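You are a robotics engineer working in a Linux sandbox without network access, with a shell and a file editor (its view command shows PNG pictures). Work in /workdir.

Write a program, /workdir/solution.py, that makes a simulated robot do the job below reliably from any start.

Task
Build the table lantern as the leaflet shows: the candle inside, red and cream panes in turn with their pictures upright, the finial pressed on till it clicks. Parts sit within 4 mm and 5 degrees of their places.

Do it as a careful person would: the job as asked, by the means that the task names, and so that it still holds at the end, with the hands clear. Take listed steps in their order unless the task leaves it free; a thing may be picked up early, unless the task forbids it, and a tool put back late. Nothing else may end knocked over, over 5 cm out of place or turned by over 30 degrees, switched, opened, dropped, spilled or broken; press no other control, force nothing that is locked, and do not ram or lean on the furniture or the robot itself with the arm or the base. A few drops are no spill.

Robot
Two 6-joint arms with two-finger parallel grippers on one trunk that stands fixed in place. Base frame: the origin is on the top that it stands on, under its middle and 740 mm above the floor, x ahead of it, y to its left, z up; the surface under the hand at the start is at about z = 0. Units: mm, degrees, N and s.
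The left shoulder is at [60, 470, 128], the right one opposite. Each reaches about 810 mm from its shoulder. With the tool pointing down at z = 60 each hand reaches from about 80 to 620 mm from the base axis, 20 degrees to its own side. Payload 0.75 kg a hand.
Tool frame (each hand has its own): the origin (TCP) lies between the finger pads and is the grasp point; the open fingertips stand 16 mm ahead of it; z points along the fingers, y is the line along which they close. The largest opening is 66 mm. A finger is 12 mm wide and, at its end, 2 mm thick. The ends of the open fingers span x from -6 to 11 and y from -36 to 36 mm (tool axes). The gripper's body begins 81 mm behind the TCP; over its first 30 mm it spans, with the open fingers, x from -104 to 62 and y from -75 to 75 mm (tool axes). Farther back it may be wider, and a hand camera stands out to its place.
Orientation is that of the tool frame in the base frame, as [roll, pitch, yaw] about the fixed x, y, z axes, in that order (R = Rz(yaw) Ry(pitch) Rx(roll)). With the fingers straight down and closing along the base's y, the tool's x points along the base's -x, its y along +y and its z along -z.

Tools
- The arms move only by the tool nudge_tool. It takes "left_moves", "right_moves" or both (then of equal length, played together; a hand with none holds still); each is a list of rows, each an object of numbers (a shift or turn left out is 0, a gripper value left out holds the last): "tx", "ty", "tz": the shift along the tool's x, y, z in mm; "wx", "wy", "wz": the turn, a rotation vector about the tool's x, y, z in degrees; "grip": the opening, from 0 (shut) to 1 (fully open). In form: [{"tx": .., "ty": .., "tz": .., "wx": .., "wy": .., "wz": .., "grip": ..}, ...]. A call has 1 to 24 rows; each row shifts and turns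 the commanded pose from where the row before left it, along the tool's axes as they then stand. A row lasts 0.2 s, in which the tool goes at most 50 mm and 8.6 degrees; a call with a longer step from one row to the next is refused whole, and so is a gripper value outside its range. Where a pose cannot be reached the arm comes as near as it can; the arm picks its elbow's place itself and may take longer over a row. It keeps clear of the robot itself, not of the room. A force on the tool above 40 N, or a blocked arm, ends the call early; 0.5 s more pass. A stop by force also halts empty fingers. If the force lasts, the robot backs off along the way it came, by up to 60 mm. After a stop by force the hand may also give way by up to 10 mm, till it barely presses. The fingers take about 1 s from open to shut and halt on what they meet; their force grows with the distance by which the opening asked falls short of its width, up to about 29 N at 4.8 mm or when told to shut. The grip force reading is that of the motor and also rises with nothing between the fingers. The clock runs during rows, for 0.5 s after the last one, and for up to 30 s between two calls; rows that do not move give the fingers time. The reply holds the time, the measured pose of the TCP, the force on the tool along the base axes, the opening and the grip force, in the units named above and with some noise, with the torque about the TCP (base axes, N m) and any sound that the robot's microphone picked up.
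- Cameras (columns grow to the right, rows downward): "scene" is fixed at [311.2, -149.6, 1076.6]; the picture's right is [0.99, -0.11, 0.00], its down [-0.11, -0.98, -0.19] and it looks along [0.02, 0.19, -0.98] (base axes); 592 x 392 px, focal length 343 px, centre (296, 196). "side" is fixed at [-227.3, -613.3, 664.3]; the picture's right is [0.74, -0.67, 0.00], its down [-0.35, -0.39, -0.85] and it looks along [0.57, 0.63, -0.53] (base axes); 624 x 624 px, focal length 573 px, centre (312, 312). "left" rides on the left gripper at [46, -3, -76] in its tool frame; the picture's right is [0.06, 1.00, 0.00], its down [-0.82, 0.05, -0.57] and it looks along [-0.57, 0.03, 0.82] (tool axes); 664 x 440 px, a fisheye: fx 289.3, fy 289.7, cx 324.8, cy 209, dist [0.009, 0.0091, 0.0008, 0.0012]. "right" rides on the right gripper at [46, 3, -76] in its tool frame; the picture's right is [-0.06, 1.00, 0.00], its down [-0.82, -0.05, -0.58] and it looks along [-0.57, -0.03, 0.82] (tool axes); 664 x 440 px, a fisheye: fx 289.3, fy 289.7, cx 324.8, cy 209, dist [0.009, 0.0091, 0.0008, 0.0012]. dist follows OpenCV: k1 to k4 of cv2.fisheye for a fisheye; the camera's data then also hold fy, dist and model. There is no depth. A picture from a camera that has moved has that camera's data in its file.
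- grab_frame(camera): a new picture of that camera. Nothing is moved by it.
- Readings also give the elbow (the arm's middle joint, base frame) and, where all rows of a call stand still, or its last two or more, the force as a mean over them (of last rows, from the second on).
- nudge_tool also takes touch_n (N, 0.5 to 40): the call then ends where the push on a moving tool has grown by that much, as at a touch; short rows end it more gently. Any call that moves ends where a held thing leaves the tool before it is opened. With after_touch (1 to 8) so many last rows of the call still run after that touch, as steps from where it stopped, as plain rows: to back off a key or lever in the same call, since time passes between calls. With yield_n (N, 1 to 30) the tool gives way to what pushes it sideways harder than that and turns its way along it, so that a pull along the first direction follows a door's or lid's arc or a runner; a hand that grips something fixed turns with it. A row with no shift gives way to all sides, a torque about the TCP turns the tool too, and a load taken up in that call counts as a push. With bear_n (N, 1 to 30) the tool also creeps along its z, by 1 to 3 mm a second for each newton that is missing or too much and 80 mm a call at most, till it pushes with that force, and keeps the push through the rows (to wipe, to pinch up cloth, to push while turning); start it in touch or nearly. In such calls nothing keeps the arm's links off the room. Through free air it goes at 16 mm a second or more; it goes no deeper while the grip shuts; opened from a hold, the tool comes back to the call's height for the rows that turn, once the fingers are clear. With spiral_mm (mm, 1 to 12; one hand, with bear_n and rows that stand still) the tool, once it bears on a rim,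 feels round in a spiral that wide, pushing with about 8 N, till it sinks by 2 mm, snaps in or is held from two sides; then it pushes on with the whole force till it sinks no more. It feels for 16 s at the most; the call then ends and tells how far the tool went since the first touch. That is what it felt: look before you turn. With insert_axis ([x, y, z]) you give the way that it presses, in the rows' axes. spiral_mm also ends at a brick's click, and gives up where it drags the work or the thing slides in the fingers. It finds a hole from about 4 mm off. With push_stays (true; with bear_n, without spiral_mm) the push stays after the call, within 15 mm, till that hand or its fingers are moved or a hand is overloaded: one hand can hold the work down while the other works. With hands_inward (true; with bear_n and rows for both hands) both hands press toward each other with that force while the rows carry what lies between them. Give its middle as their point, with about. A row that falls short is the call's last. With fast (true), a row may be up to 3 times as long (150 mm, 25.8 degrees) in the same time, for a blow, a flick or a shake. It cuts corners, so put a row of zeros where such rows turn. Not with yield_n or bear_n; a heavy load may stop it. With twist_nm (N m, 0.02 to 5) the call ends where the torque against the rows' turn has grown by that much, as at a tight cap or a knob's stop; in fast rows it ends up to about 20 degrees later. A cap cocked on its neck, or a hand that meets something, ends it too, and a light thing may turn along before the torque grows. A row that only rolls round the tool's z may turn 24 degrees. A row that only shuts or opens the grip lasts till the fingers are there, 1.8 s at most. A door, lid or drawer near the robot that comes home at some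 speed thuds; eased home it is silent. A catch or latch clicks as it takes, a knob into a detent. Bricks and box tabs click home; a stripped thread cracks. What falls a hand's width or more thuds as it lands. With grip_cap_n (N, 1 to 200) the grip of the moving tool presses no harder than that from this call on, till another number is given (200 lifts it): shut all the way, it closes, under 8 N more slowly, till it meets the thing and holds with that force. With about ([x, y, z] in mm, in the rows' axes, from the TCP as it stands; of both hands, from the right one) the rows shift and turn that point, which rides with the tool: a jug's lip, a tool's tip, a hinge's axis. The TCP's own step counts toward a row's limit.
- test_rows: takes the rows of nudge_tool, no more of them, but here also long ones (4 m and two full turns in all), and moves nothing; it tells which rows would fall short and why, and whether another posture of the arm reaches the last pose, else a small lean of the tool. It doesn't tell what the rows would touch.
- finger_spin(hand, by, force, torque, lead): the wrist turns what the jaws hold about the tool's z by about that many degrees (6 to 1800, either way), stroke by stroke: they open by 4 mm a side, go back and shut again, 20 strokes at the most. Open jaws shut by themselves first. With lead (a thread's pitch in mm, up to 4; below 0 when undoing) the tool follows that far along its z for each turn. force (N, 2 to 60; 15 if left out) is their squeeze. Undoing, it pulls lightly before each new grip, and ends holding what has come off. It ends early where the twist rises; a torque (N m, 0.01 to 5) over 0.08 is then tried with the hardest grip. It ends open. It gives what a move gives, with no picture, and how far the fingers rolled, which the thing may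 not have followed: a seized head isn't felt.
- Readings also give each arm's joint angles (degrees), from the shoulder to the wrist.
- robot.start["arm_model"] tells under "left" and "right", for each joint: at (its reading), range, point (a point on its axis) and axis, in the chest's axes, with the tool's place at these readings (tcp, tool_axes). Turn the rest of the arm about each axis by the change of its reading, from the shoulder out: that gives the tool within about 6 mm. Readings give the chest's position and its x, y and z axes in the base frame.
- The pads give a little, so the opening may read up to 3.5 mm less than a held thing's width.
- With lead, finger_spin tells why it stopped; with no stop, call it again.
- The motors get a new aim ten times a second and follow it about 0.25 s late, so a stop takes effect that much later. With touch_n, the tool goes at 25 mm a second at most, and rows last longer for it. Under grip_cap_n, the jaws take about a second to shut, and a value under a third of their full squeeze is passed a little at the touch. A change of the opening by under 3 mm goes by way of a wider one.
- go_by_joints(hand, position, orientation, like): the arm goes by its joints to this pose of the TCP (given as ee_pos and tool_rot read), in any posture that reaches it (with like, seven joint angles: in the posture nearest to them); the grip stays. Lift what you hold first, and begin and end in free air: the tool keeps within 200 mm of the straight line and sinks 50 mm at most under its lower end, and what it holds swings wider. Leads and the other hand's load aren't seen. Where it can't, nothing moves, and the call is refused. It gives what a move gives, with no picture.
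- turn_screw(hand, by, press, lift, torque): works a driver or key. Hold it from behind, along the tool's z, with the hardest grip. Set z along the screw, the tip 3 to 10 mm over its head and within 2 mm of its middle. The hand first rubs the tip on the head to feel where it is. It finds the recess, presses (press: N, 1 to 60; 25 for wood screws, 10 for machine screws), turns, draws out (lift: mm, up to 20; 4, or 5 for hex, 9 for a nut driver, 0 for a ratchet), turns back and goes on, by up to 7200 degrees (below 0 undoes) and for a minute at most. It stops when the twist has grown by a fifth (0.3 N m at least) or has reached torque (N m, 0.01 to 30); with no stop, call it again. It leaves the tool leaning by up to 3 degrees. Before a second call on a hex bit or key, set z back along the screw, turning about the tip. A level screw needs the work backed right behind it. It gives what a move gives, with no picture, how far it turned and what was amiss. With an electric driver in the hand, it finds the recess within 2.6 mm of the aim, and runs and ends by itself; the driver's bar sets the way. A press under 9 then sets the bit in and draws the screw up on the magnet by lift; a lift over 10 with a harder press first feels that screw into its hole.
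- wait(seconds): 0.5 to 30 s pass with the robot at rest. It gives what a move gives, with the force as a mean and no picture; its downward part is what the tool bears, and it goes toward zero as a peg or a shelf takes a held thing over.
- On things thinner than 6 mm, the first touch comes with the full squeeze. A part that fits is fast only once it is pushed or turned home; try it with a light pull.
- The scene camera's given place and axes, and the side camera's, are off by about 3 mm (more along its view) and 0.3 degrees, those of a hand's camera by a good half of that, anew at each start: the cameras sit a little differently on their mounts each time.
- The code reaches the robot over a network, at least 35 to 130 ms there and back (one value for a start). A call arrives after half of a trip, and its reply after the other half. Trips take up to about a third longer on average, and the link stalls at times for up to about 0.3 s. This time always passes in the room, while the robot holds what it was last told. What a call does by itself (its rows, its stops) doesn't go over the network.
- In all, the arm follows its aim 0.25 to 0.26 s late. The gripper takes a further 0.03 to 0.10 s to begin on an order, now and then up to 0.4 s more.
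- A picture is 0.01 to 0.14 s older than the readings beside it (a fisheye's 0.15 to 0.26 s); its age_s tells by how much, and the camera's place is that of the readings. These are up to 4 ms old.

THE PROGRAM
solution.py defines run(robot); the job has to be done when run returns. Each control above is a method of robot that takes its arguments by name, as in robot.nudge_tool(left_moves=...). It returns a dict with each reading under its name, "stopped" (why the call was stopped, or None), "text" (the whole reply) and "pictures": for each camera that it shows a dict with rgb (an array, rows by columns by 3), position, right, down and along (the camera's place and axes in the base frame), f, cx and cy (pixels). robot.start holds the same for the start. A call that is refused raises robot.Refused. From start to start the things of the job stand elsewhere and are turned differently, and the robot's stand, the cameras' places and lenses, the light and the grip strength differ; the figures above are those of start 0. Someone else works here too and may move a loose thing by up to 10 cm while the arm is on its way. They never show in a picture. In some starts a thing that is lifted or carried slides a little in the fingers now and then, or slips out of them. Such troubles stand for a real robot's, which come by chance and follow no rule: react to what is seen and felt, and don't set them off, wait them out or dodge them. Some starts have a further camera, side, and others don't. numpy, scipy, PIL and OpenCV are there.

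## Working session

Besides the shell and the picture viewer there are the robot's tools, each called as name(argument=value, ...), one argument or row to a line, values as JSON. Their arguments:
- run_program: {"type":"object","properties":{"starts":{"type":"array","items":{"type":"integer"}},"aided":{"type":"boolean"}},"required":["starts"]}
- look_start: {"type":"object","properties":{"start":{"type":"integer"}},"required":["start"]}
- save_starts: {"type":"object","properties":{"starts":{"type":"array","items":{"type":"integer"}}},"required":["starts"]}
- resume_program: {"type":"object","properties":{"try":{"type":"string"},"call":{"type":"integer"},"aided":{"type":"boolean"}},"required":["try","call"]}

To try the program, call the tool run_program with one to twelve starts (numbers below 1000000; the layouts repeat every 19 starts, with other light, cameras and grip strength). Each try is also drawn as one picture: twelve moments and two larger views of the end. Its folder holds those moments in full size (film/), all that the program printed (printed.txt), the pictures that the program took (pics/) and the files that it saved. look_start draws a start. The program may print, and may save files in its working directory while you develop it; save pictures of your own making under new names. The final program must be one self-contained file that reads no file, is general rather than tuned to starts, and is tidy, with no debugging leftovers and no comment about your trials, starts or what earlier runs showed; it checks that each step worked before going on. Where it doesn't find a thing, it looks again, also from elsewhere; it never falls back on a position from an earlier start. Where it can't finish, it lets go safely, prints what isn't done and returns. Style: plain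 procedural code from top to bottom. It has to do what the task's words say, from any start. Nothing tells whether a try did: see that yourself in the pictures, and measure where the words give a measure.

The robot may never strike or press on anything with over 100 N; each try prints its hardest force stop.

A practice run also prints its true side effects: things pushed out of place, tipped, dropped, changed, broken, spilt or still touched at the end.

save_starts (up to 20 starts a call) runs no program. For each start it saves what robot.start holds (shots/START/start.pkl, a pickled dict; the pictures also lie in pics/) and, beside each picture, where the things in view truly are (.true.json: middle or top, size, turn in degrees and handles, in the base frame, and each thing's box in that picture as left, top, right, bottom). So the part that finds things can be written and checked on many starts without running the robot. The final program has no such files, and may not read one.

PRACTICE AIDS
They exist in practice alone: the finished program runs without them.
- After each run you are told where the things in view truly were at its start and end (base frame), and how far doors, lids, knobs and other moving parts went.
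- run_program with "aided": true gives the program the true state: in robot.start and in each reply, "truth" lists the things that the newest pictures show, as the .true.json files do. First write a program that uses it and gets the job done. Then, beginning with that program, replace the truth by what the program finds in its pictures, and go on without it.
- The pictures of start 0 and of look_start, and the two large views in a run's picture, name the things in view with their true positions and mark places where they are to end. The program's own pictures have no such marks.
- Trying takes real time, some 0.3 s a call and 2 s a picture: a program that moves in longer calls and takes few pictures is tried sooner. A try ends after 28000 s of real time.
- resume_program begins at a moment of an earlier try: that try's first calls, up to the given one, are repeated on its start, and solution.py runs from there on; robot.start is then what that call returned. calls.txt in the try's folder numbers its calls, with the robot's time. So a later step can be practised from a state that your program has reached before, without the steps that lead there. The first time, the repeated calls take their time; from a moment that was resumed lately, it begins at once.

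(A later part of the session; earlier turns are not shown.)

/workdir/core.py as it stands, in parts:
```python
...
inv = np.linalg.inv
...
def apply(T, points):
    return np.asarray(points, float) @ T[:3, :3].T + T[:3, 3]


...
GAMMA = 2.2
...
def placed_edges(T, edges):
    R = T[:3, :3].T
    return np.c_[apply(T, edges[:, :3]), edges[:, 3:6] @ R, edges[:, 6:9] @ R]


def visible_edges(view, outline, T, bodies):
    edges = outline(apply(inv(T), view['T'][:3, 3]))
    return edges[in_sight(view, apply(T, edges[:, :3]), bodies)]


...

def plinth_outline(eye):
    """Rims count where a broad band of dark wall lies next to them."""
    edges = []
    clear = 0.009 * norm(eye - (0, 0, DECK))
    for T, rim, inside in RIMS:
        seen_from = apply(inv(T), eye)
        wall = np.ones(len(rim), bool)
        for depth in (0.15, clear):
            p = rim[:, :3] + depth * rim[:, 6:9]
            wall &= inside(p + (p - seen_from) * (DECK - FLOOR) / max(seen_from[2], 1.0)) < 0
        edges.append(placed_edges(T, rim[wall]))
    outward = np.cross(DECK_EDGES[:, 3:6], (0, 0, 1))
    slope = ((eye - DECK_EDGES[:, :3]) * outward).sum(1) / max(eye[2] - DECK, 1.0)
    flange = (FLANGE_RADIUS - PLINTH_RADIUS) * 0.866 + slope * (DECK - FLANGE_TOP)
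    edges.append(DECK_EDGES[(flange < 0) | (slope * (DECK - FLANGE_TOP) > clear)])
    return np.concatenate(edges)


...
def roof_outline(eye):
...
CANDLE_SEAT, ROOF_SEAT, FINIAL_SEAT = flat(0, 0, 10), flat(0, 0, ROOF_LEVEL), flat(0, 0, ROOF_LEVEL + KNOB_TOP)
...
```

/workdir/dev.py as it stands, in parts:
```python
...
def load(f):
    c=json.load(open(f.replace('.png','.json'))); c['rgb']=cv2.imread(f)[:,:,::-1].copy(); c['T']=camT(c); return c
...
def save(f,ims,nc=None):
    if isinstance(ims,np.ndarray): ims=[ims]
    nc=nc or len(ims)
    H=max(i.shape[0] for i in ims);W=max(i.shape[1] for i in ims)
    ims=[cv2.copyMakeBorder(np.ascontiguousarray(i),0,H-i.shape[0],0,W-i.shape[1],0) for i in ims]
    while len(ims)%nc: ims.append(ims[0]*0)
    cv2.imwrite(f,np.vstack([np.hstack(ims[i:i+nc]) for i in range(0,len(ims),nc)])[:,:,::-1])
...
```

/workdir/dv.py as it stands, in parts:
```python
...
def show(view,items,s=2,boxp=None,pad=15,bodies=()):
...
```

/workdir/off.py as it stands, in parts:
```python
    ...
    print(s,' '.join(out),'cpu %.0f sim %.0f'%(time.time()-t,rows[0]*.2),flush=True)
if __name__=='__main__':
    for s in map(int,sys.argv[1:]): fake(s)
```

```bash
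cd /workdir; head -n 112 runs/012_start0/printed.txt | cut -c1-190
```

```text
   1.6   travel left [270. 470. 268.] [-1.1 -1.3  1.3] [ -0. -35. 114.   1.  90.  -0.]
   7.0   travel right [ 270. -470.  268.] [-4.2 -6.3  1.3] [ -3. -36. 114.   1.  90.  -3.]
   7.0 locate plinth
   7.0 confirm plinth [362.5 -35. ]
  13.0   travel right [340. -67. 170.] [-0.63 -0.03  4.71] [56. 16. 81. -1. 68.  0.]
     fit 1 plinth 0.68 56 [ -5.33   5.24  -0.75   0.19   2.23 -25.25]
     fit 1 plinth 1.00 233 [-7.59 16.12  0.55  2.3   1.46 19.21]
     fit 1 plinth 1.00 240 [-7.58 16.16  0.48  2.11  1.74  4.22]
     fit 1 plinth 1.00 241 [ -7.59  16.15   0.49   1.89   2.02 -10.79]
  15.9   travel right [337. -72. 210.] [-3.19  0.49 -2.32] [55. 15. 76.  3. 74.  1.]
     fit 2 plinth 1.00 350 [ 0.21  0.65 -0.06  0.08  0.01  0.13]
  20.3   travel right [326. -32. 171.] [-0.4   0.69  4.54] [ 64.  27.  64. -12.  82.  65.]
     fit 3 plinth 1.00 46 [ 0.49 -2.17  0.18 -0.3   0.22 -0.11]
  26.9   travel right [378. -65. 161.] [0.1  0.14 1.05] [ 47.  27.  65.  16.  81. -65.]
     fit 4 plinth 1.00 360 [-0.75  0.6   0.44  0.63 -0.4  -0.02]
  28.0 locate roof
  28.0 confirm roof [ 352.5 -310. ]
  31.9   travel right [ 318. -329.  170.] [-0.25 -0.26  0.8 ] [ 28. -21. 124.   4.  61.  -2.]
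     fit 5 roof 0.23 461 [-1.33 -0.26 -1.35  0.    0.15 12.98]
     fit 5 roof 0.77 462 [-0.93  0.34 -2.36 -0.09 -0.13 10.8 ]
     fit 5 roof 0.77 462 [-0.95  0.34 -2.33 -0.09 -0.15 -4.2 ]
     fit 5 roof 0.76 464 [ -0.77   0.18  -2.39   0.29   0.12 -18.8 ]
  35.8   travel right [ 270. -470.  268.] [-1.93 -4.26 -1.91] [ -2. -35. 115.   4.  90.  -3.]
  39.5   travel left [340.  11. 210.] [ 0.27  0.69 -0.53] [59. 27. 57. -1. 81.  0.]
     fit 6 plinth 1.00 193 [ 2.28 -1.11 -0.61  0.01 -1.93  2.63]
  44.0   travel left [377.   7. 171.] [ 0.56 -0.8  -0.08] [ 52.  41.  40.  11.  91. -60.]
     fit 7 plinth 0.00 0 [0. 0. 0. 0. 0. 0.]
  45.2 locate plinth
  49.5   travel left [270. 470. 268.] [ 0.24  0.38 -1.4 ] [ -0. -35. 114.  -1.  89.   1.]
  49.5 confirm plinth [362.5 -35. ]
  53.4   travel right [340. -67. 170.] [-0.21  1.8   2.4 ] [55. 16. 81.  1. 67.  0.]
     fit 9 plinth 0.99 366 [ -0.52   6.5    0.14   0.     0.1  -25.76]
     fit 9 plinth 0.99 366 [-0.53  6.49  0.16  0.02  0.09 19.24]
     fit 9 plinth 0.99 366 [-0.52  6.5   0.15  0.02  0.08  4.23]
     fit 9 plinth 0.99 366 [ -0.52   6.5    0.15   0.01   0.09 -10.76]
  58.7   travel right [ 270. -470.  268.] [-1.71  0.02 -1.33] [ -2. -35. 115.   4.  90.  -2.]
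  63.0   travel left [326. -27. 161.] [-1.32  0.87  0.11] [ 67.  41.  43. -15.  90.  64.]
     fit 10 plinth 0.99 340 [-0.3  -2.58  0.39 -0.04 -0.69  0.3 ]
  67.5   travel left [288. 262. 242.] [-1.3  -0.81  0.47] [ 50. -17. 106. -12.  79.  45.]
     fit 11 rack 0.84 180 [-2.12  1.4   0.1  -0.02 -0.03  0.31]
  68.6 locate finial
  68.6 confirm finial [ 192.5 -187.5]
  71.9   travel left [270. 470. 268.] [-0.16 -4.31  0.41] [  1. -34. 114.  -1.  89.   2.]
  75.0   travel right [ 179. -216.  141.] [-0.67  0.54  2.12] [ 65. -22. 131.   2.  55.  -1.]
     fit 12 roof 0.69 376 [ 0.83  1.74 -2.05  0.09  0.11  0.45]
     fit 12 finial 0.88 184 [-0.27 -1.07  0.8   0.01 -0.32  0.01]
  76.3 locate candle
  76.3 confirm candle [195.  -87.5]
  79.4   travel right [ 185. -117.  141.] [-2.81  1.41 -2.37] [ 71.  -4. 114.   2.  55.  -1.]
     fit 13 plinth 1.00 213 [-0.38  2.04  0.38  0.1   0.02  0.01]
     fit 13 candle 0.73 124 [ 4.88  1.4  -1.26  0.04  0.12 -0.12]
  80.6 survey [  -0.87   -0.16   -0.06    1.91    1.09   -2.92    0.51    0.56    0.48   -0.02   -0.01    0.      0.35    0.19    0.15   -0.08    0.07    0.08    0.54    0.5    -0.53   -2.79
   -0.17   -0.24   -1.77    0.06   -0.03   -0.     -0.26   -0.55    1.26   -0.06   -0.12    0.05  362.72  -29.38   33.6   345.66  256.17   -0.31  351.5  -306.71   26.18] [('red pane 3', arra
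  80.6 drag_plinth [260.  15.]
  85.1   travel right [ 270. -470.  268.] [ 0.59  0.11 -2.37] [ -2. -34. 115.   4.  89.  -3.]
  86.3   grip left 66 66.0
  90.7   travel left [317. -32. 100.] [ 0.75  2.04 -0.13] [ 62.  38.  58.   2.  74. -23.]
     fit 14 plinth 1.00 232 [-0.17  0.34 -0.02  0.02 -0.62  0.23]
  96.7   settle [ 0.27  0.62 -3.03] [0.22 0.05 0.37]
  98.1   go_on [ 0.98 -0.69 14.35 -0.99 -0.28 -0.43] [0.5, 0.8, 16.4]
 100.2   grip left 0 0.0
 103.1   grip left 66 65.8
 106.9   travel left [342.   4. 171.] [-2.4   2.64 -7.94] [60. 28. 64. -2. 74.  3.]
     fit 15 plinth 0.12 33 [ 5.23  7.07 -0.02  0.06 -0.07 -4.57]
 108.1 locate plinth
 112.3   travel left [270. 470. 268.] [-0.87 -4.84  2.97] [  1. -35. 114.  -1.  89.   3.]
 112.3 confirm plinth [312.5   5. ]
 116.4   travel left [294.  39. 170.] [-2.96 -3.44  3.8 ] [63. 16. 81. -2. 66.  3.]
     fit 17 plinth 1.00 339 [ -0.62   3.84   0.02   0.23  -0.07 -27.84]
     fit 17 plinth 1.00 317 [-0.62  3.85  0.02  0.17 -0.15 17.15]
     fit 17 plinth 1.00 342 [-0.62  3.85  0.04  0.2  -0.12  2.16]
     fit 17 plinth 1.00 342 [ -0.62   3.84   0.03   0.21  -0.1  -12.84]
Trouble: the plinth is not within easy reach.
 117.5 drag_plinth [260.  15.]
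 119.7   grip left 66 66.0
 121.4   travel left [266.   7. 100.] [ 3.   -0.62  1.7 ] [ 67.  33.  67.  -2.  80. -19.]
     fit 18 plinth 1.00 172 [ 0.2   0.54 -0.3   0.08 -0.18  0.02]
 127.6   settle [0.59 0.29 0.42] [ 0.32  0.19 -0.11]
 129.3   go_on [ 1.44 -0.43  0.05 -0.22 -0.2   0.31] [0.5, -2.1, 3.3]
 130.9   grip left 0 52.8
 143.7   grip left 66 66.0
 147.4   travel left [244.  53. 171.] [-1.66 -0.75  0.77] [68. 10. 90. -2. 64.  4.]
     fit 19 plinth 0.99 124 [-0.13  3.93 -0.08  0.02 -0.02  3.78]
 148.5  plan finial {'cost': np.float64(1.3973289868726344), 'side': 'right', 'grasp': 10, 'first': np.float64(0.0), 'second': np.float64(30.0)}
 148.5 == mount candle
 148.5  plan candle {'cost': np.float64(0.0001512022511979552), 'side': 'right', 'grasp': 10, 'first': np.float64(60.0), 'second': np.float64(15.0)}
 153.1   travel left [270. 470. 268.] [-2.01 -2.43  3.28] [  1. -35. 114.  -1.  89.   2.]
 154.5   grip right 62 62.0
 158.0   travel right [195. -81. 117.] [-1.02  1.71  1.84] [ 72.   7. 104.  -0.  59.  12.]
     fit 20 candle 0.88 126 [-0.58 -1.22  0.51  0.4   0.11  0.02]
     fit 21 candle 0.92 122 [ 0.09  0.23  1.08  0.33 -0.03  0.01]
 168.1   settle [-0.91  1.15  0.97] [-0.21 -0.2   0.02]
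 169.8   grip right 0 36.7
 174.2   travel right [259.  22. 108.] [ 1.84 -0.76 -0.65] [68. 30. 70. -0. 70. 17.]
     fit 22 plinth 0.98 204 [ 0.46  1.18  0.48  0.11  0.18 -0.07]
     fit 22 candle 0.91 99 [-1.53  1.18  0.3   0.29  0.01 -0.  ]
     fit 23 plinth 0.97 192 [-0.04  0.39  0.34  0.13  0.19 -0.1 ]
     fit 23 candle 0.89 95 [-1.5   1.22  0.21  0.32  0.17 -0.  ]
 179.7   settle [-0.49 -0.26 -0.59] [0.06 0.22 0.11]
     fit 24 plinth 0.97 181 [0.17 0.42 0.09 0.07 0.12 0.  ]
     fit 24 candle 0.88 99 [-1.49  1.16  0.29  0.22  0.04 -0.  ]
 187.1   settle [ 0.03 -0.41  0.67] [-0.3  -0.15 -0.43]
 188.9   go_on [-0.52  1.05 -0.02 -0.03 -0.08  0.11] [0.6, 1.0, 3.1]
 190.2   go_on [-0.39 -0.03  0.46  0.05 -0.12  0.18] [0.9, 1.0, 3.0]
     fit 25 plinth 0.96 189 [-0.08  0.28 -0.03 -0.04  0.17 -0.02]
     fit 25 candle 0.84 61 [-1.73  0.77  0.3  -0.27  0.42 -0.  ]
 193.3   grip right 50 50.6
     fit 26 plinth 0.97 287 [-0.1  -0.09  0.33 -0.08  0.1  -0.08]
     fit 26 candle 0.88 86 [-0.28 -0.28  0.1  -0.04  0.1   0.  ]
candle sits off by [-0.29  0.03 -0.17  0.03 -0.01  0.06]
 196.1 == mount red pane 3
 196.1  plan red pane 3 {'cost': np.float64(0.32754428820128123), 'side': 'left', 'grasp': 20, 'first': np.float64(0.0), 'second': np.float64(0.0)}
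```

```bash
cd /workdir; cat > lg.py <<'E'
from dv import *
def load_log(run):
    run=glob.glob(f'runs/{run}*')[0] if not os.path.isdir(f'runs/{run}') else f'runs/{run}'
    return pickle.load(open(f'{run}/log.pkl','rb'))
def view_of(e):
    v=e['v']
    if 'rgb' not in v:
        v['rgb']=(cv2.imdecode(e['jpg'],1) if 'jpg' in e else e['rgb']).astype(np.float32);v['light']=(v['rgb']/255)**GAMMA
    return v
def outline_of(n):
    return (lambda eye: placed_edges(ROOF_SEAT, roof_outline(eye - ROOF_SEAT[:3, 3]))) if n=='lantern' else getattr(core,n+'_outline')
def draw(e,s=1,boxp=None):
    v=view_of(e);items=[]
    for f in e.get('fits',[]):
        u=dict(v,T=f['cam'],blocks=f['blocks']);ed=visible_edges(u,outline_of(f['name']),f['r']['T'],f['bodies'])
        items.append(apply(v['T']@inv(f['cam'])@f['r']['T'],ed[:,:3]))
    return show(v,items,s,boxp or (0,0,v['rgb'].shape[1],v['rgb'].shape[0]))
if __name__=='__main__':
    L=load_log(sys.argv[1]);nc=int(sys.argv[2]);s=float(sys.argv[3])
    ims=[]
    for a in sys.argv[4:]:
        i,_,b=a.partition(':');b=tuple(map(int,b.split(','))) if b else None
        e=L[int(i.rstrip('n'))]
        im=draw(dict(e,fits=[]) if i.endswith('n') else e,s,b);cv2.putText(im,'%s %s %.0f'%(i,e['tag'],e['time']),(5,15),0,0.5,(255,255,255));ims.append(im)
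    save('v/a.png',ims,nc)
E
python3 lg.py 012_start0 2 1 14 15 29 27; grep -n -B1 -A8 "  9[01]\." runs/012_start0/calls.txt | cut -c1-150 | head -20
```

```text
(no output)
```

View /workdir/v/a.png

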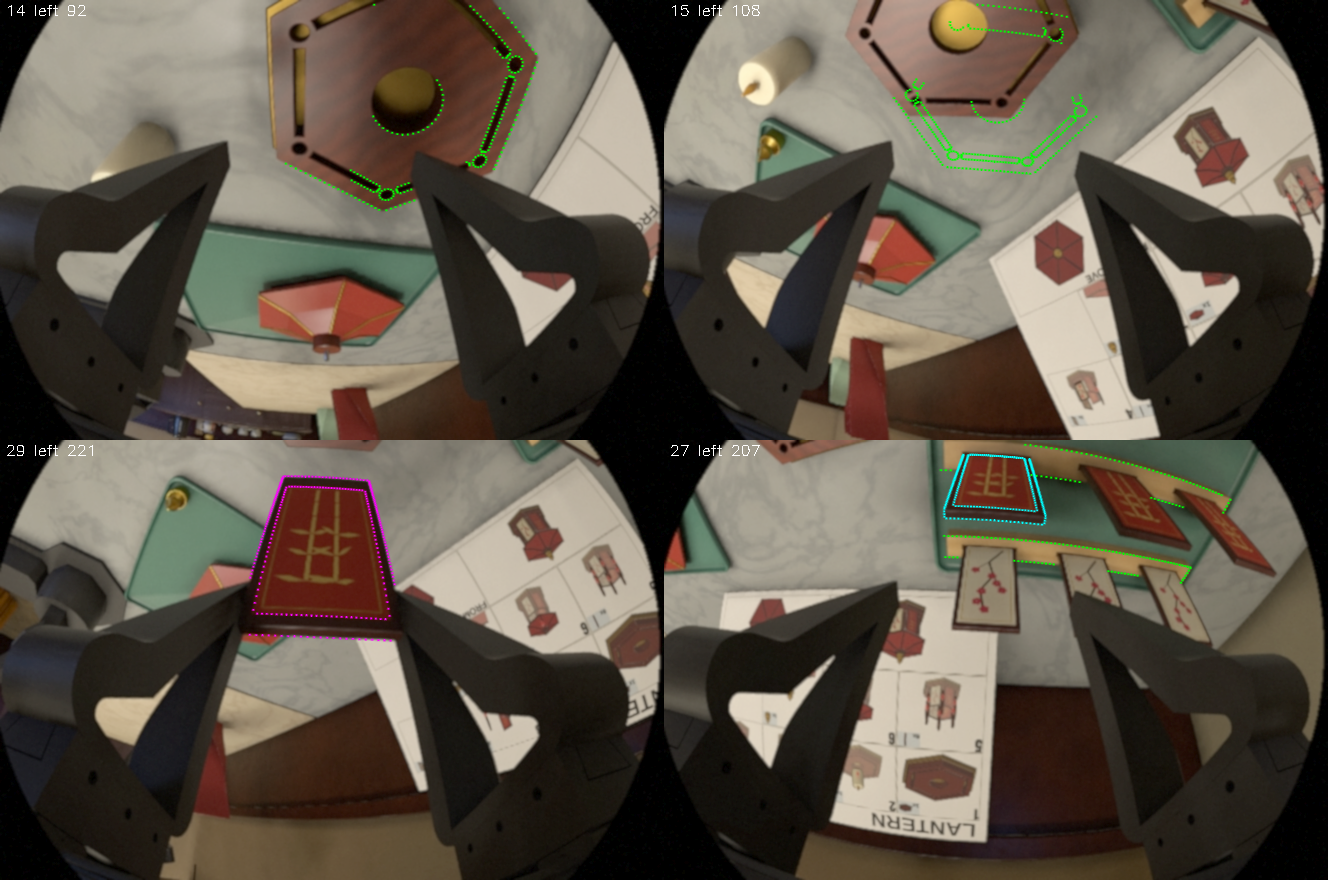

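```bash
cd /workdir && ls && wc -l src/*.py && cat src/a_geom.py src/b_cam.py src/c_fit.py
```

```text
cal.py
core.py
dev.py
dv.py
exp
lay.py
lg.py
lib0.py
mk.py
mont.py
o1.txt
o2.txt
off.py
pics
runs
shots
solution.py
src
st1.py
st2.py
st3.py
st4.py
start0
t1.py
t2.py
t3.py
tune.py
v
  104 src/a_geom.py
   68 src/b_cam.py
  174 src/c_fit.py
  166 src/d_parts.py
   72 src/e_kin.py
  207 src/f_arm.py
  105 src/g_find.py
  148 src/h_room.py
  192 src/i_plan.py
  178 src/j_look.py
  345 src/k_job.py
 1759 total
"""Builds the table lantern: candle, red panes, cream panes, posts, roof, finial.

Poses are 4 x 4 matrices in mm; small motions are 6-vectors of a shift (mm) and a
rotation vector (degrees). A part's own frame has its origin in the middle of its foot.
"""
import cv2
import numpy as np
from scipy import ndimage
from scipy.spatial import ConvexHull
from scipy.spatial.transform import Rotation

inv = np.linalg.inv
norm = np.linalg.norm
DEG = np.pi / 180


# ---------------------------------------------------------------- poses

def pose(shift=(0, 0, 0), turn=(0, 0, 0)):
    T = np.eye(4)
    T[:3, :3] = cv2.Rodrigues(np.array(turn, float) * DEG)[0]
    T[:3, 3] = shift
    return T


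def flat(x, y, z=0.0, yaw=0.0):
    return pose((x, y, z), (0, 0, yaw))


def from_axes(axes, origin):
    u, _, v = np.linalg.svd(np.array(axes, float).T)
    T = pose(origin)
    T[:3, :3] = u @ v
    return T


def turn_of(R):
    return Rotation.from_matrix(R[:3, :3]).as_rotvec(degrees=True)


def motion(T):
    return np.r_[T[:3, 3], turn_of(T)]


def gap(A, B):
    """The shift and turn, in base axes, that take pose B to pose A."""
    return np.r_[A[:3, 3] - B[:3, 3], turn_of(A[:3, :3] @ B[:3, :3].T)]


def moved(T, d):
    """Pose T shifted and turned about its own origin by d, in base axes."""
    out = pose(T[:3, 3] + d[:3], d[3:])
    out[:3, :3] = out[:3, :3] @ T[:3, :3]
    return out


def raised(T, dz):
    return pose((0, 0, dz)) @ T


def apply(T, points):
    return np.asarray(points, float) @ T[:3, :3].T + T[:3, 3]


def yaw_of(T):
    return np.arctan2(T[1, 0], T[0, 0]) / DEG


def lean_of(T):
    return np.arccos(np.clip(T[2, 2], -1, 1)) / DEG


def wrap(angle, period=360.0):
    return (angle + period / 2) % period - period / 2


def ring(radius, z, count=6, first=0.0):
    a = (first + np.arange(count) * 360.0 / count) * DEG
    return np.c_[radius * np.cos(a), radius * np.sin(a), np.full(count, float(z))]


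def box(x0, x1, y0, y1, z0, z1):
    return np.array([(x, y, z) for x in (x0, x1) for y in (y0, y1) for z in (z0, z1)], float)


def solid(corners):
    """The planes (normal, offset) of a convex body."""
    return np.unique(ConvexHull(corners).equations.round(5), axis=0)


def hidden(eye, points, bodies):
    """Which points have one of the bodies, each (planes, pose), between them and the eye."""
    out = np.zeros(len(points), bool)
    for planes, T in bodies:
        planes = planes @ inv(T)
        start = planes[:, :3] @ eye + planes[:, 3]
        rate = (points - eye) @ planes[:, :3].T
        t = -start / np.where(np.abs(rate) < 1e-9, 1e-9, rate)
        enter = np.where(rate < 0, t, 0).max(1)
        leave = np.where(rate >= 0, t, 1).min(1)
        out |= (enter < leave) & (enter < 1)
    return out


# ---------------------------------------------------------------- cameras

GAMMA = 2.2


def make_view(picture):
    """A picture with its lens and its camera's pose as given."""
    light = cv2.GaussianBlur((np.asarray(picture['rgb'], np.float32) / 255) ** GAMMA, (0, 0), 0.6)
    view = dict(T=from_axes([picture['right'], picture['down'], picture['along']], picture['position']),
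                f=np.array([picture['f'], picture.get('fy', picture['f'])], float),
                centre=np.array([picture['cx'], picture['cy']], float),
                fisheye=picture.get('model') == 'fisheye', dist=np.array(picture.get('dist', [0.0] * 4), float),
                light=light, rgb=255 * light ** (1 / GAMMA), blocks=[])
    return view


def bent(view, angle):
    k, a2 = view['dist'], angle * angle
    return 1 + a2 * (k[0] + a2 * (k[1] + a2 * (k[2] + a2 * k[3])))


def project(view, points):
    X = (points - view['T'][:3, 3]) @ view['T'][:3, :3]
    if view['fisheye']:
        r = np.hypot(X[..., 0], X[..., 1]) + 1e-9
        angle = np.arctan2(r, X[..., 2])
        scale = angle * bent(view, angle) / r
    else:
        scale = 1 / np.maximum(X[..., 2], 1e-3)
    return X[..., :2] * scale[..., None] * view['f'] + view['centre']


def rays(view, pixels):
    xy = (np.asarray(pixels, float) - view['centre']) / view['f']
    r = norm(xy, axis=-1) + 1e-9
    angle = r if view['fisheye'] else np.arctan(r)
    if view['fisheye']:
        for _ in range(6):
            angle = r / bent(view, angle)
    d = np.concatenate([xy * (np.sin(angle) / r)[..., None], np.cos(angle)[..., None]], -1)
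    return d @ view['T'][:3, :3].T


def on_level(view, pixels, z):
    d = rays(view, pixels)
    return view['T'][:3, 3] + d * ((z - view['T'][2, 3]) / np.minimum(d[..., 2], -1e-3))[..., None]


def in_picture(view, pixels, margin=4):
    rows, columns = view['rgb'].shape[:2]
    inside = ((pixels > margin) & (pixels < (columns - 1 - margin, rows - 1 - margin))).all(-1)
    if view['fisheye']:
        inside &= norm(pixels - view['centre'], axis=-1) < 0.49 * columns - margin
    return inside


def in_sight(view, points, bodies=()):
    return in_picture(view, project(view, points)) & ~hidden(view['T'][:3, 3], points, view['blocks'] + list(bodies))


def sample(image, pixels):
    shape = pixels.shape[:-1]
    grid = pixels.reshape(-1, 2).astype(np.float32)
    grid = np.concatenate([grid, np.zeros((-len(grid) % 1000 or 1000, 2), np.float32)]).reshape(-1, 1000, 2)
    values = cv2.remap(image, grid, None, cv2.INTER_LINEAR, borderMode=cv2.BORDER_REPLICATE)
    return values.reshape((-1,) + image.shape[2:])[:int(np.prod(shape))].reshape(shape + image.shape[2:])


# ---------------------------------------------------------------- fitting outlines to pictures
# An outline is a function of the eye's place in the part's frame. It gives the visible edges as
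# rows of nine numbers: a point, the edge's direction there, and a direction towards its darker
# side (zero where either side may be the darker).

def edge_line(a, b, dark=(0, 0, 0), step=2.5, trim=1.5):
    a, b = np.array(a, float), np.array(b, float)
    length = norm(b - a)
    count = max(1, int(round((length - 2 * trim) / step)) + 1)
    at = np.linspace(trim, length - trim, count) if count > 1 else np.array([length / 2])
    along = (b - a) / length
    return np.c_[a + at[:, None] * along, np.tile(np.r_[along, dark], (count, 1))]


def edge_circle(radius, z, count, dark=0.0):
    """dark is 1 where the outside is the darker, -1 where the inside is."""
    out = ring(1, 0, count)
    return np.c_[ring(radius, z, count), ring(1, 0, count, 90), dark * out]


def placed_edges(T, edges):
    R = T[:3, :3].T
    return np.c_[apply(T, edges[:, :3]), edges[:, 3:6] @ R, edges[:, 6:9] @ R]


def visible_edges(view, outline, T, bodies):
    edges = outline(apply(inv(T), view['T'][:3, 3]))
    return edges[in_sight(view, apply(T, edges[:, :3]), bodies)]


def drawn_edges(view, edges, T):
    """Pixels of the edges, their normals in the picture, and the sign of the step in brightness."""
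    edges = placed_edges(T, edges)
    pixels = project(view, edges[:, :3])
    along = project(view, edges[:, :3] + 0.2 * edges[:, 3:6]) - pixels
    normal = np.c_[-along[:, 1], along[:, 0]] / (norm(along, axis=1)[:, None] + 1e-9)
    dark = project(view, edges[:, :3] + 0.2 * edges[:, 6:9]) - pixels
    return pixels, normal, -np.sign((dark * normal).sum(1).round(6))


def edge_profiles(view, pixels, normal, sign, reach):
    """How clear an edge there is at each half pixel along the normals, from 0 to 1."""
    offsets = np.arange(-2 * np.ceil(reach) - 2, 2 * np.ceil(reach) + 3) / 2
    across = np.c_[normal[:, 1], -normal[:, 0]]
    line = pixels[:, None] + offsets[None, :, None] * normal[:, None]
    light = sum(sample(view['light'], line + k * across[:, None]) for k in (-1, 0, 1)) / 3
    step = light[:, 2:] - light[:, :-2]
    size = np.where(sign[:, None] * step.sum(2) < 0, 0.0, norm(step, axis=2))
    colour = 255 * light ** (1 / GAMMA)
    contrast = norm(colour[:, 2:] - colour[:, :-2], axis=2)
    level = 3.0 + 0.07 * colour[:, 1:-1].mean(2)
    return offsets[1:-1], size, contrast ** 2 / (contrast ** 2 + level ** 2)


def nearest_edges(view, pixels, normal, sign, reach):
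    """Offset along the normal and clearness of the best edge within reach of each pixel."""
    offsets, size, clear = edge_profiles(view, pixels, normal, sign, reach)
    peak = (size[:, 1:-1] >= size[:, :-2]) & (size[:, 1:-1] > size[:, 2:])
    worth = peak * clear[:, 1:-1] * np.exp(-0.5 * (offsets[1:-1] / (0.8 * reach)) ** 2)
    k, rows = worth.argmax(1) + 1, np.arange(len(pixels))
    a, b, c = size[rows, k - 1], size[rows, k], size[rows, k + 1]
    fine = np.clip(0.5 * (c - a) / np.maximum(2 * b - a - c, 1e-6), -0.5, 0.5)
    found = worth.max(1) > 0
    return offsets[k] + 0.5 * fine, np.where(found & (clear[rows, k] > 0.25), clear[rows, k], 0.0)


def pixel_rates(view, edges, T, normal):
    """How far each edge moves along its normal for each of six small motions of the part."""
    points = apply(T, edges[:, :3])
    here = project(view, points)
    slope = np.stack([((project(view, points + 0.1 * e) - here) * normal).sum(1) / 0.1 for e in np.eye(3)], 1)
    return np.c_[slope, np.cross(points - T[:3, 3], slope) * DEG]


def ridge_maps(view):
    """For each of twelve directions, how clear an edge across it each pixel has, plain and signed."""
    if 'ridges' not in view:
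        rgb = cv2.GaussianBlur(view['rgb'], (0, 0), 0.5)
        gx, gy = cv2.Sobel(rgb, -1, 1, 0, scale=0.125), cv2.Sobel(rgb, -1, 0, 1, scale=0.125)
        xx, xy, yy = (gx * gx).sum(2), (gx * gy).sum(2), (gy * gy).sum(2)
        level = (4.0 + 0.08 * rgb.mean(2)) ** 2
        plain, rising, falling = [], [], []
        for a in np.arange(12) * 15 * DEG:
            c, s = np.float32(np.cos(a)), np.float32(np.sin(a))
            across = c * c * xx + 2 * c * s * xy + s * s * yy
            clear = np.maximum(across - 2 * (xx + yy - across), 0) / (xx + yy + level)
            up = c * gx.sum(2) + s * gy.sum(2) > 0
            plain.append(clear)
            rising.append(clear * up)
            falling.append(clear * ~up)
        view['ridges'] = np.array([falling, plain, rising], np.float32)
    return view['ridges']


def edge_scores(view, pixels, normal, sign):
    """Mean clearness of edges for many tries at once; pixels is tries by edges by 2."""
    maps = ridge_maps(view)
    k = np.round(np.arctan2(normal[:, 1], normal[:, 0]) / DEG / 15).astype(int) % 24
    kind = (np.where(k < 12, sign, -sign) + 1).astype(int)
    column = np.clip(pixels[..., 0] + 0.5, 0, maps.shape[3] - 1).astype(int)
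    row = np.clip(pixels[..., 1] + 0.5, 0, maps.shape[2] - 1).astype(int)
    return maps[kind, k % 12, row, column].mean(-1)


def rough_poses(view, outline, T, spread, bodies, keep=4, tries=6000):
    """The best few of many poses around T. The columns of spread are motions of one sigma."""
    edges = visible_edges(view, outline, T, bodies)
    if len(edges) < 12:
        return [T]
    edges = edges[np.linspace(0, len(edges) - 1, min(len(edges), 160)).astype(int)]
    pixels, normal, sign = drawn_edges(view, edges, T)
    rate = np.stack([pixel_rates(view, edges, T, np.tile(e, (len(edges), 1))) @ spread for e in np.eye(2)], 1)
    sizes, axes = np.linalg.eigh(np.einsum('nak,nal->kl', rate, rate) / len(edges))
    finer = axes * np.minimum(1, 1.5 / np.sqrt(np.maximum(sizes, 1e-9)))
    random = np.random.default_rng(0)
    z = random.standard_normal((tries, spread.shape[1])) * 1.2
    z[0] = 0
    for width in (2.0, 1.0, 0.5, 0.0):
        score = edge_scores(view, pixels + np.einsum('nak,tk->tna', rate, z), normal, sign)
        z = z[np.argsort(-(score - 0.004 * (z * z).sum(1)))]
        if width:
            z = np.r_[z[:60], np.repeat(z[:60], 25, 0) + width * random.standard_normal((1500, len(sizes))) @ finer.T]
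    best = []
    for candidate in z[:600]:
        if all(norm(rate @ (candidate - other), axis=1).mean() > 2.5 for other in best):
            best.append(candidate)
            if len(best) == keep:
                break
    return [moved(T, spread @ b) for b in best]


def refine(views, outline, T, prior, spread, bodies, reaches=(3.5, 2.5, 1.8, 1.5)):
    """Pulls the outline onto the pictures' edges. Gives the pose, the share of edges met and more."""
    z = np.linalg.lstsq(spread, gap(T, prior), rcond=None)[0]
    result = dict(T=T, share=0.0, count=0, score=0.0, spread=spread)
    for reach in reaches:
        rates, offsets, clear = [], [], []
        for view in views:
            edges = visible_edges(view, outline, T, bodies)
            if len(edges):
                pixels, normal, sign = drawn_edges(view, edges, T)
                offset, clearness = nearest_edges(view, pixels, normal, sign, reach)
                rates.append(pixel_rates(view, edges, T, normal) @ spread)
                offsets.append(offset)
                clear.append(clearness)
        if sum(map(len, offsets)) < 8:
            return result
        rates, offsets, clear = np.concatenate(rates), np.concatenate(offsets), np.concatenate(clear)
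        step = np.zeros(len(z))
        for cut in (1.3 * reach, reach, 0.8 * reach):
            weight = clear * np.maximum(1 - ((offsets - rates @ step) / cut) ** 2, 0) ** 2
            knowledge = (rates.T * weight) @ rates + np.eye(len(z))
            step = np.linalg.solve(knowledge, (rates.T * weight) @ offsets - z)
        z = z + step
        T = moved(prior, spread @ z)
    met = clear * np.exp(-0.5 * ((offsets - rates @ step) / 0.7) ** 2)
    return dict(T=T, share=(met > 0.25).mean(), count=len(met), score=met.mean() - 0.004 * z @ z,
                spread=spread @ np.linalg.cholesky(inv(knowledge)))


def fit(views, outline, T, spread, bodies=(), search=True):
    """The pose near T at which the outline best meets the pictures' edges."""
    starts = [T] + (rough_poses(views[0], outline, T, spread, bodies) if search else [])
    return max((refine(views, outline, start, T, spread, bodies) for start in starts), key=lambda r: r['score'])


def spread_of(shift, turn, T=None, about=None):
    """Motions of one sigma of the part at T: shifts along the base axes, turns about a point."""
    spread = np.diag(np.r_[np.broadcast_to(shift, 3), np.broadcast_to(turn, 3)].astype(float))
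    if about is not None:
        spread[:3, 3:] = np.cross(spread[3:, 3:].T * DEG, T[:3, 3] - about).T
    return spread
```

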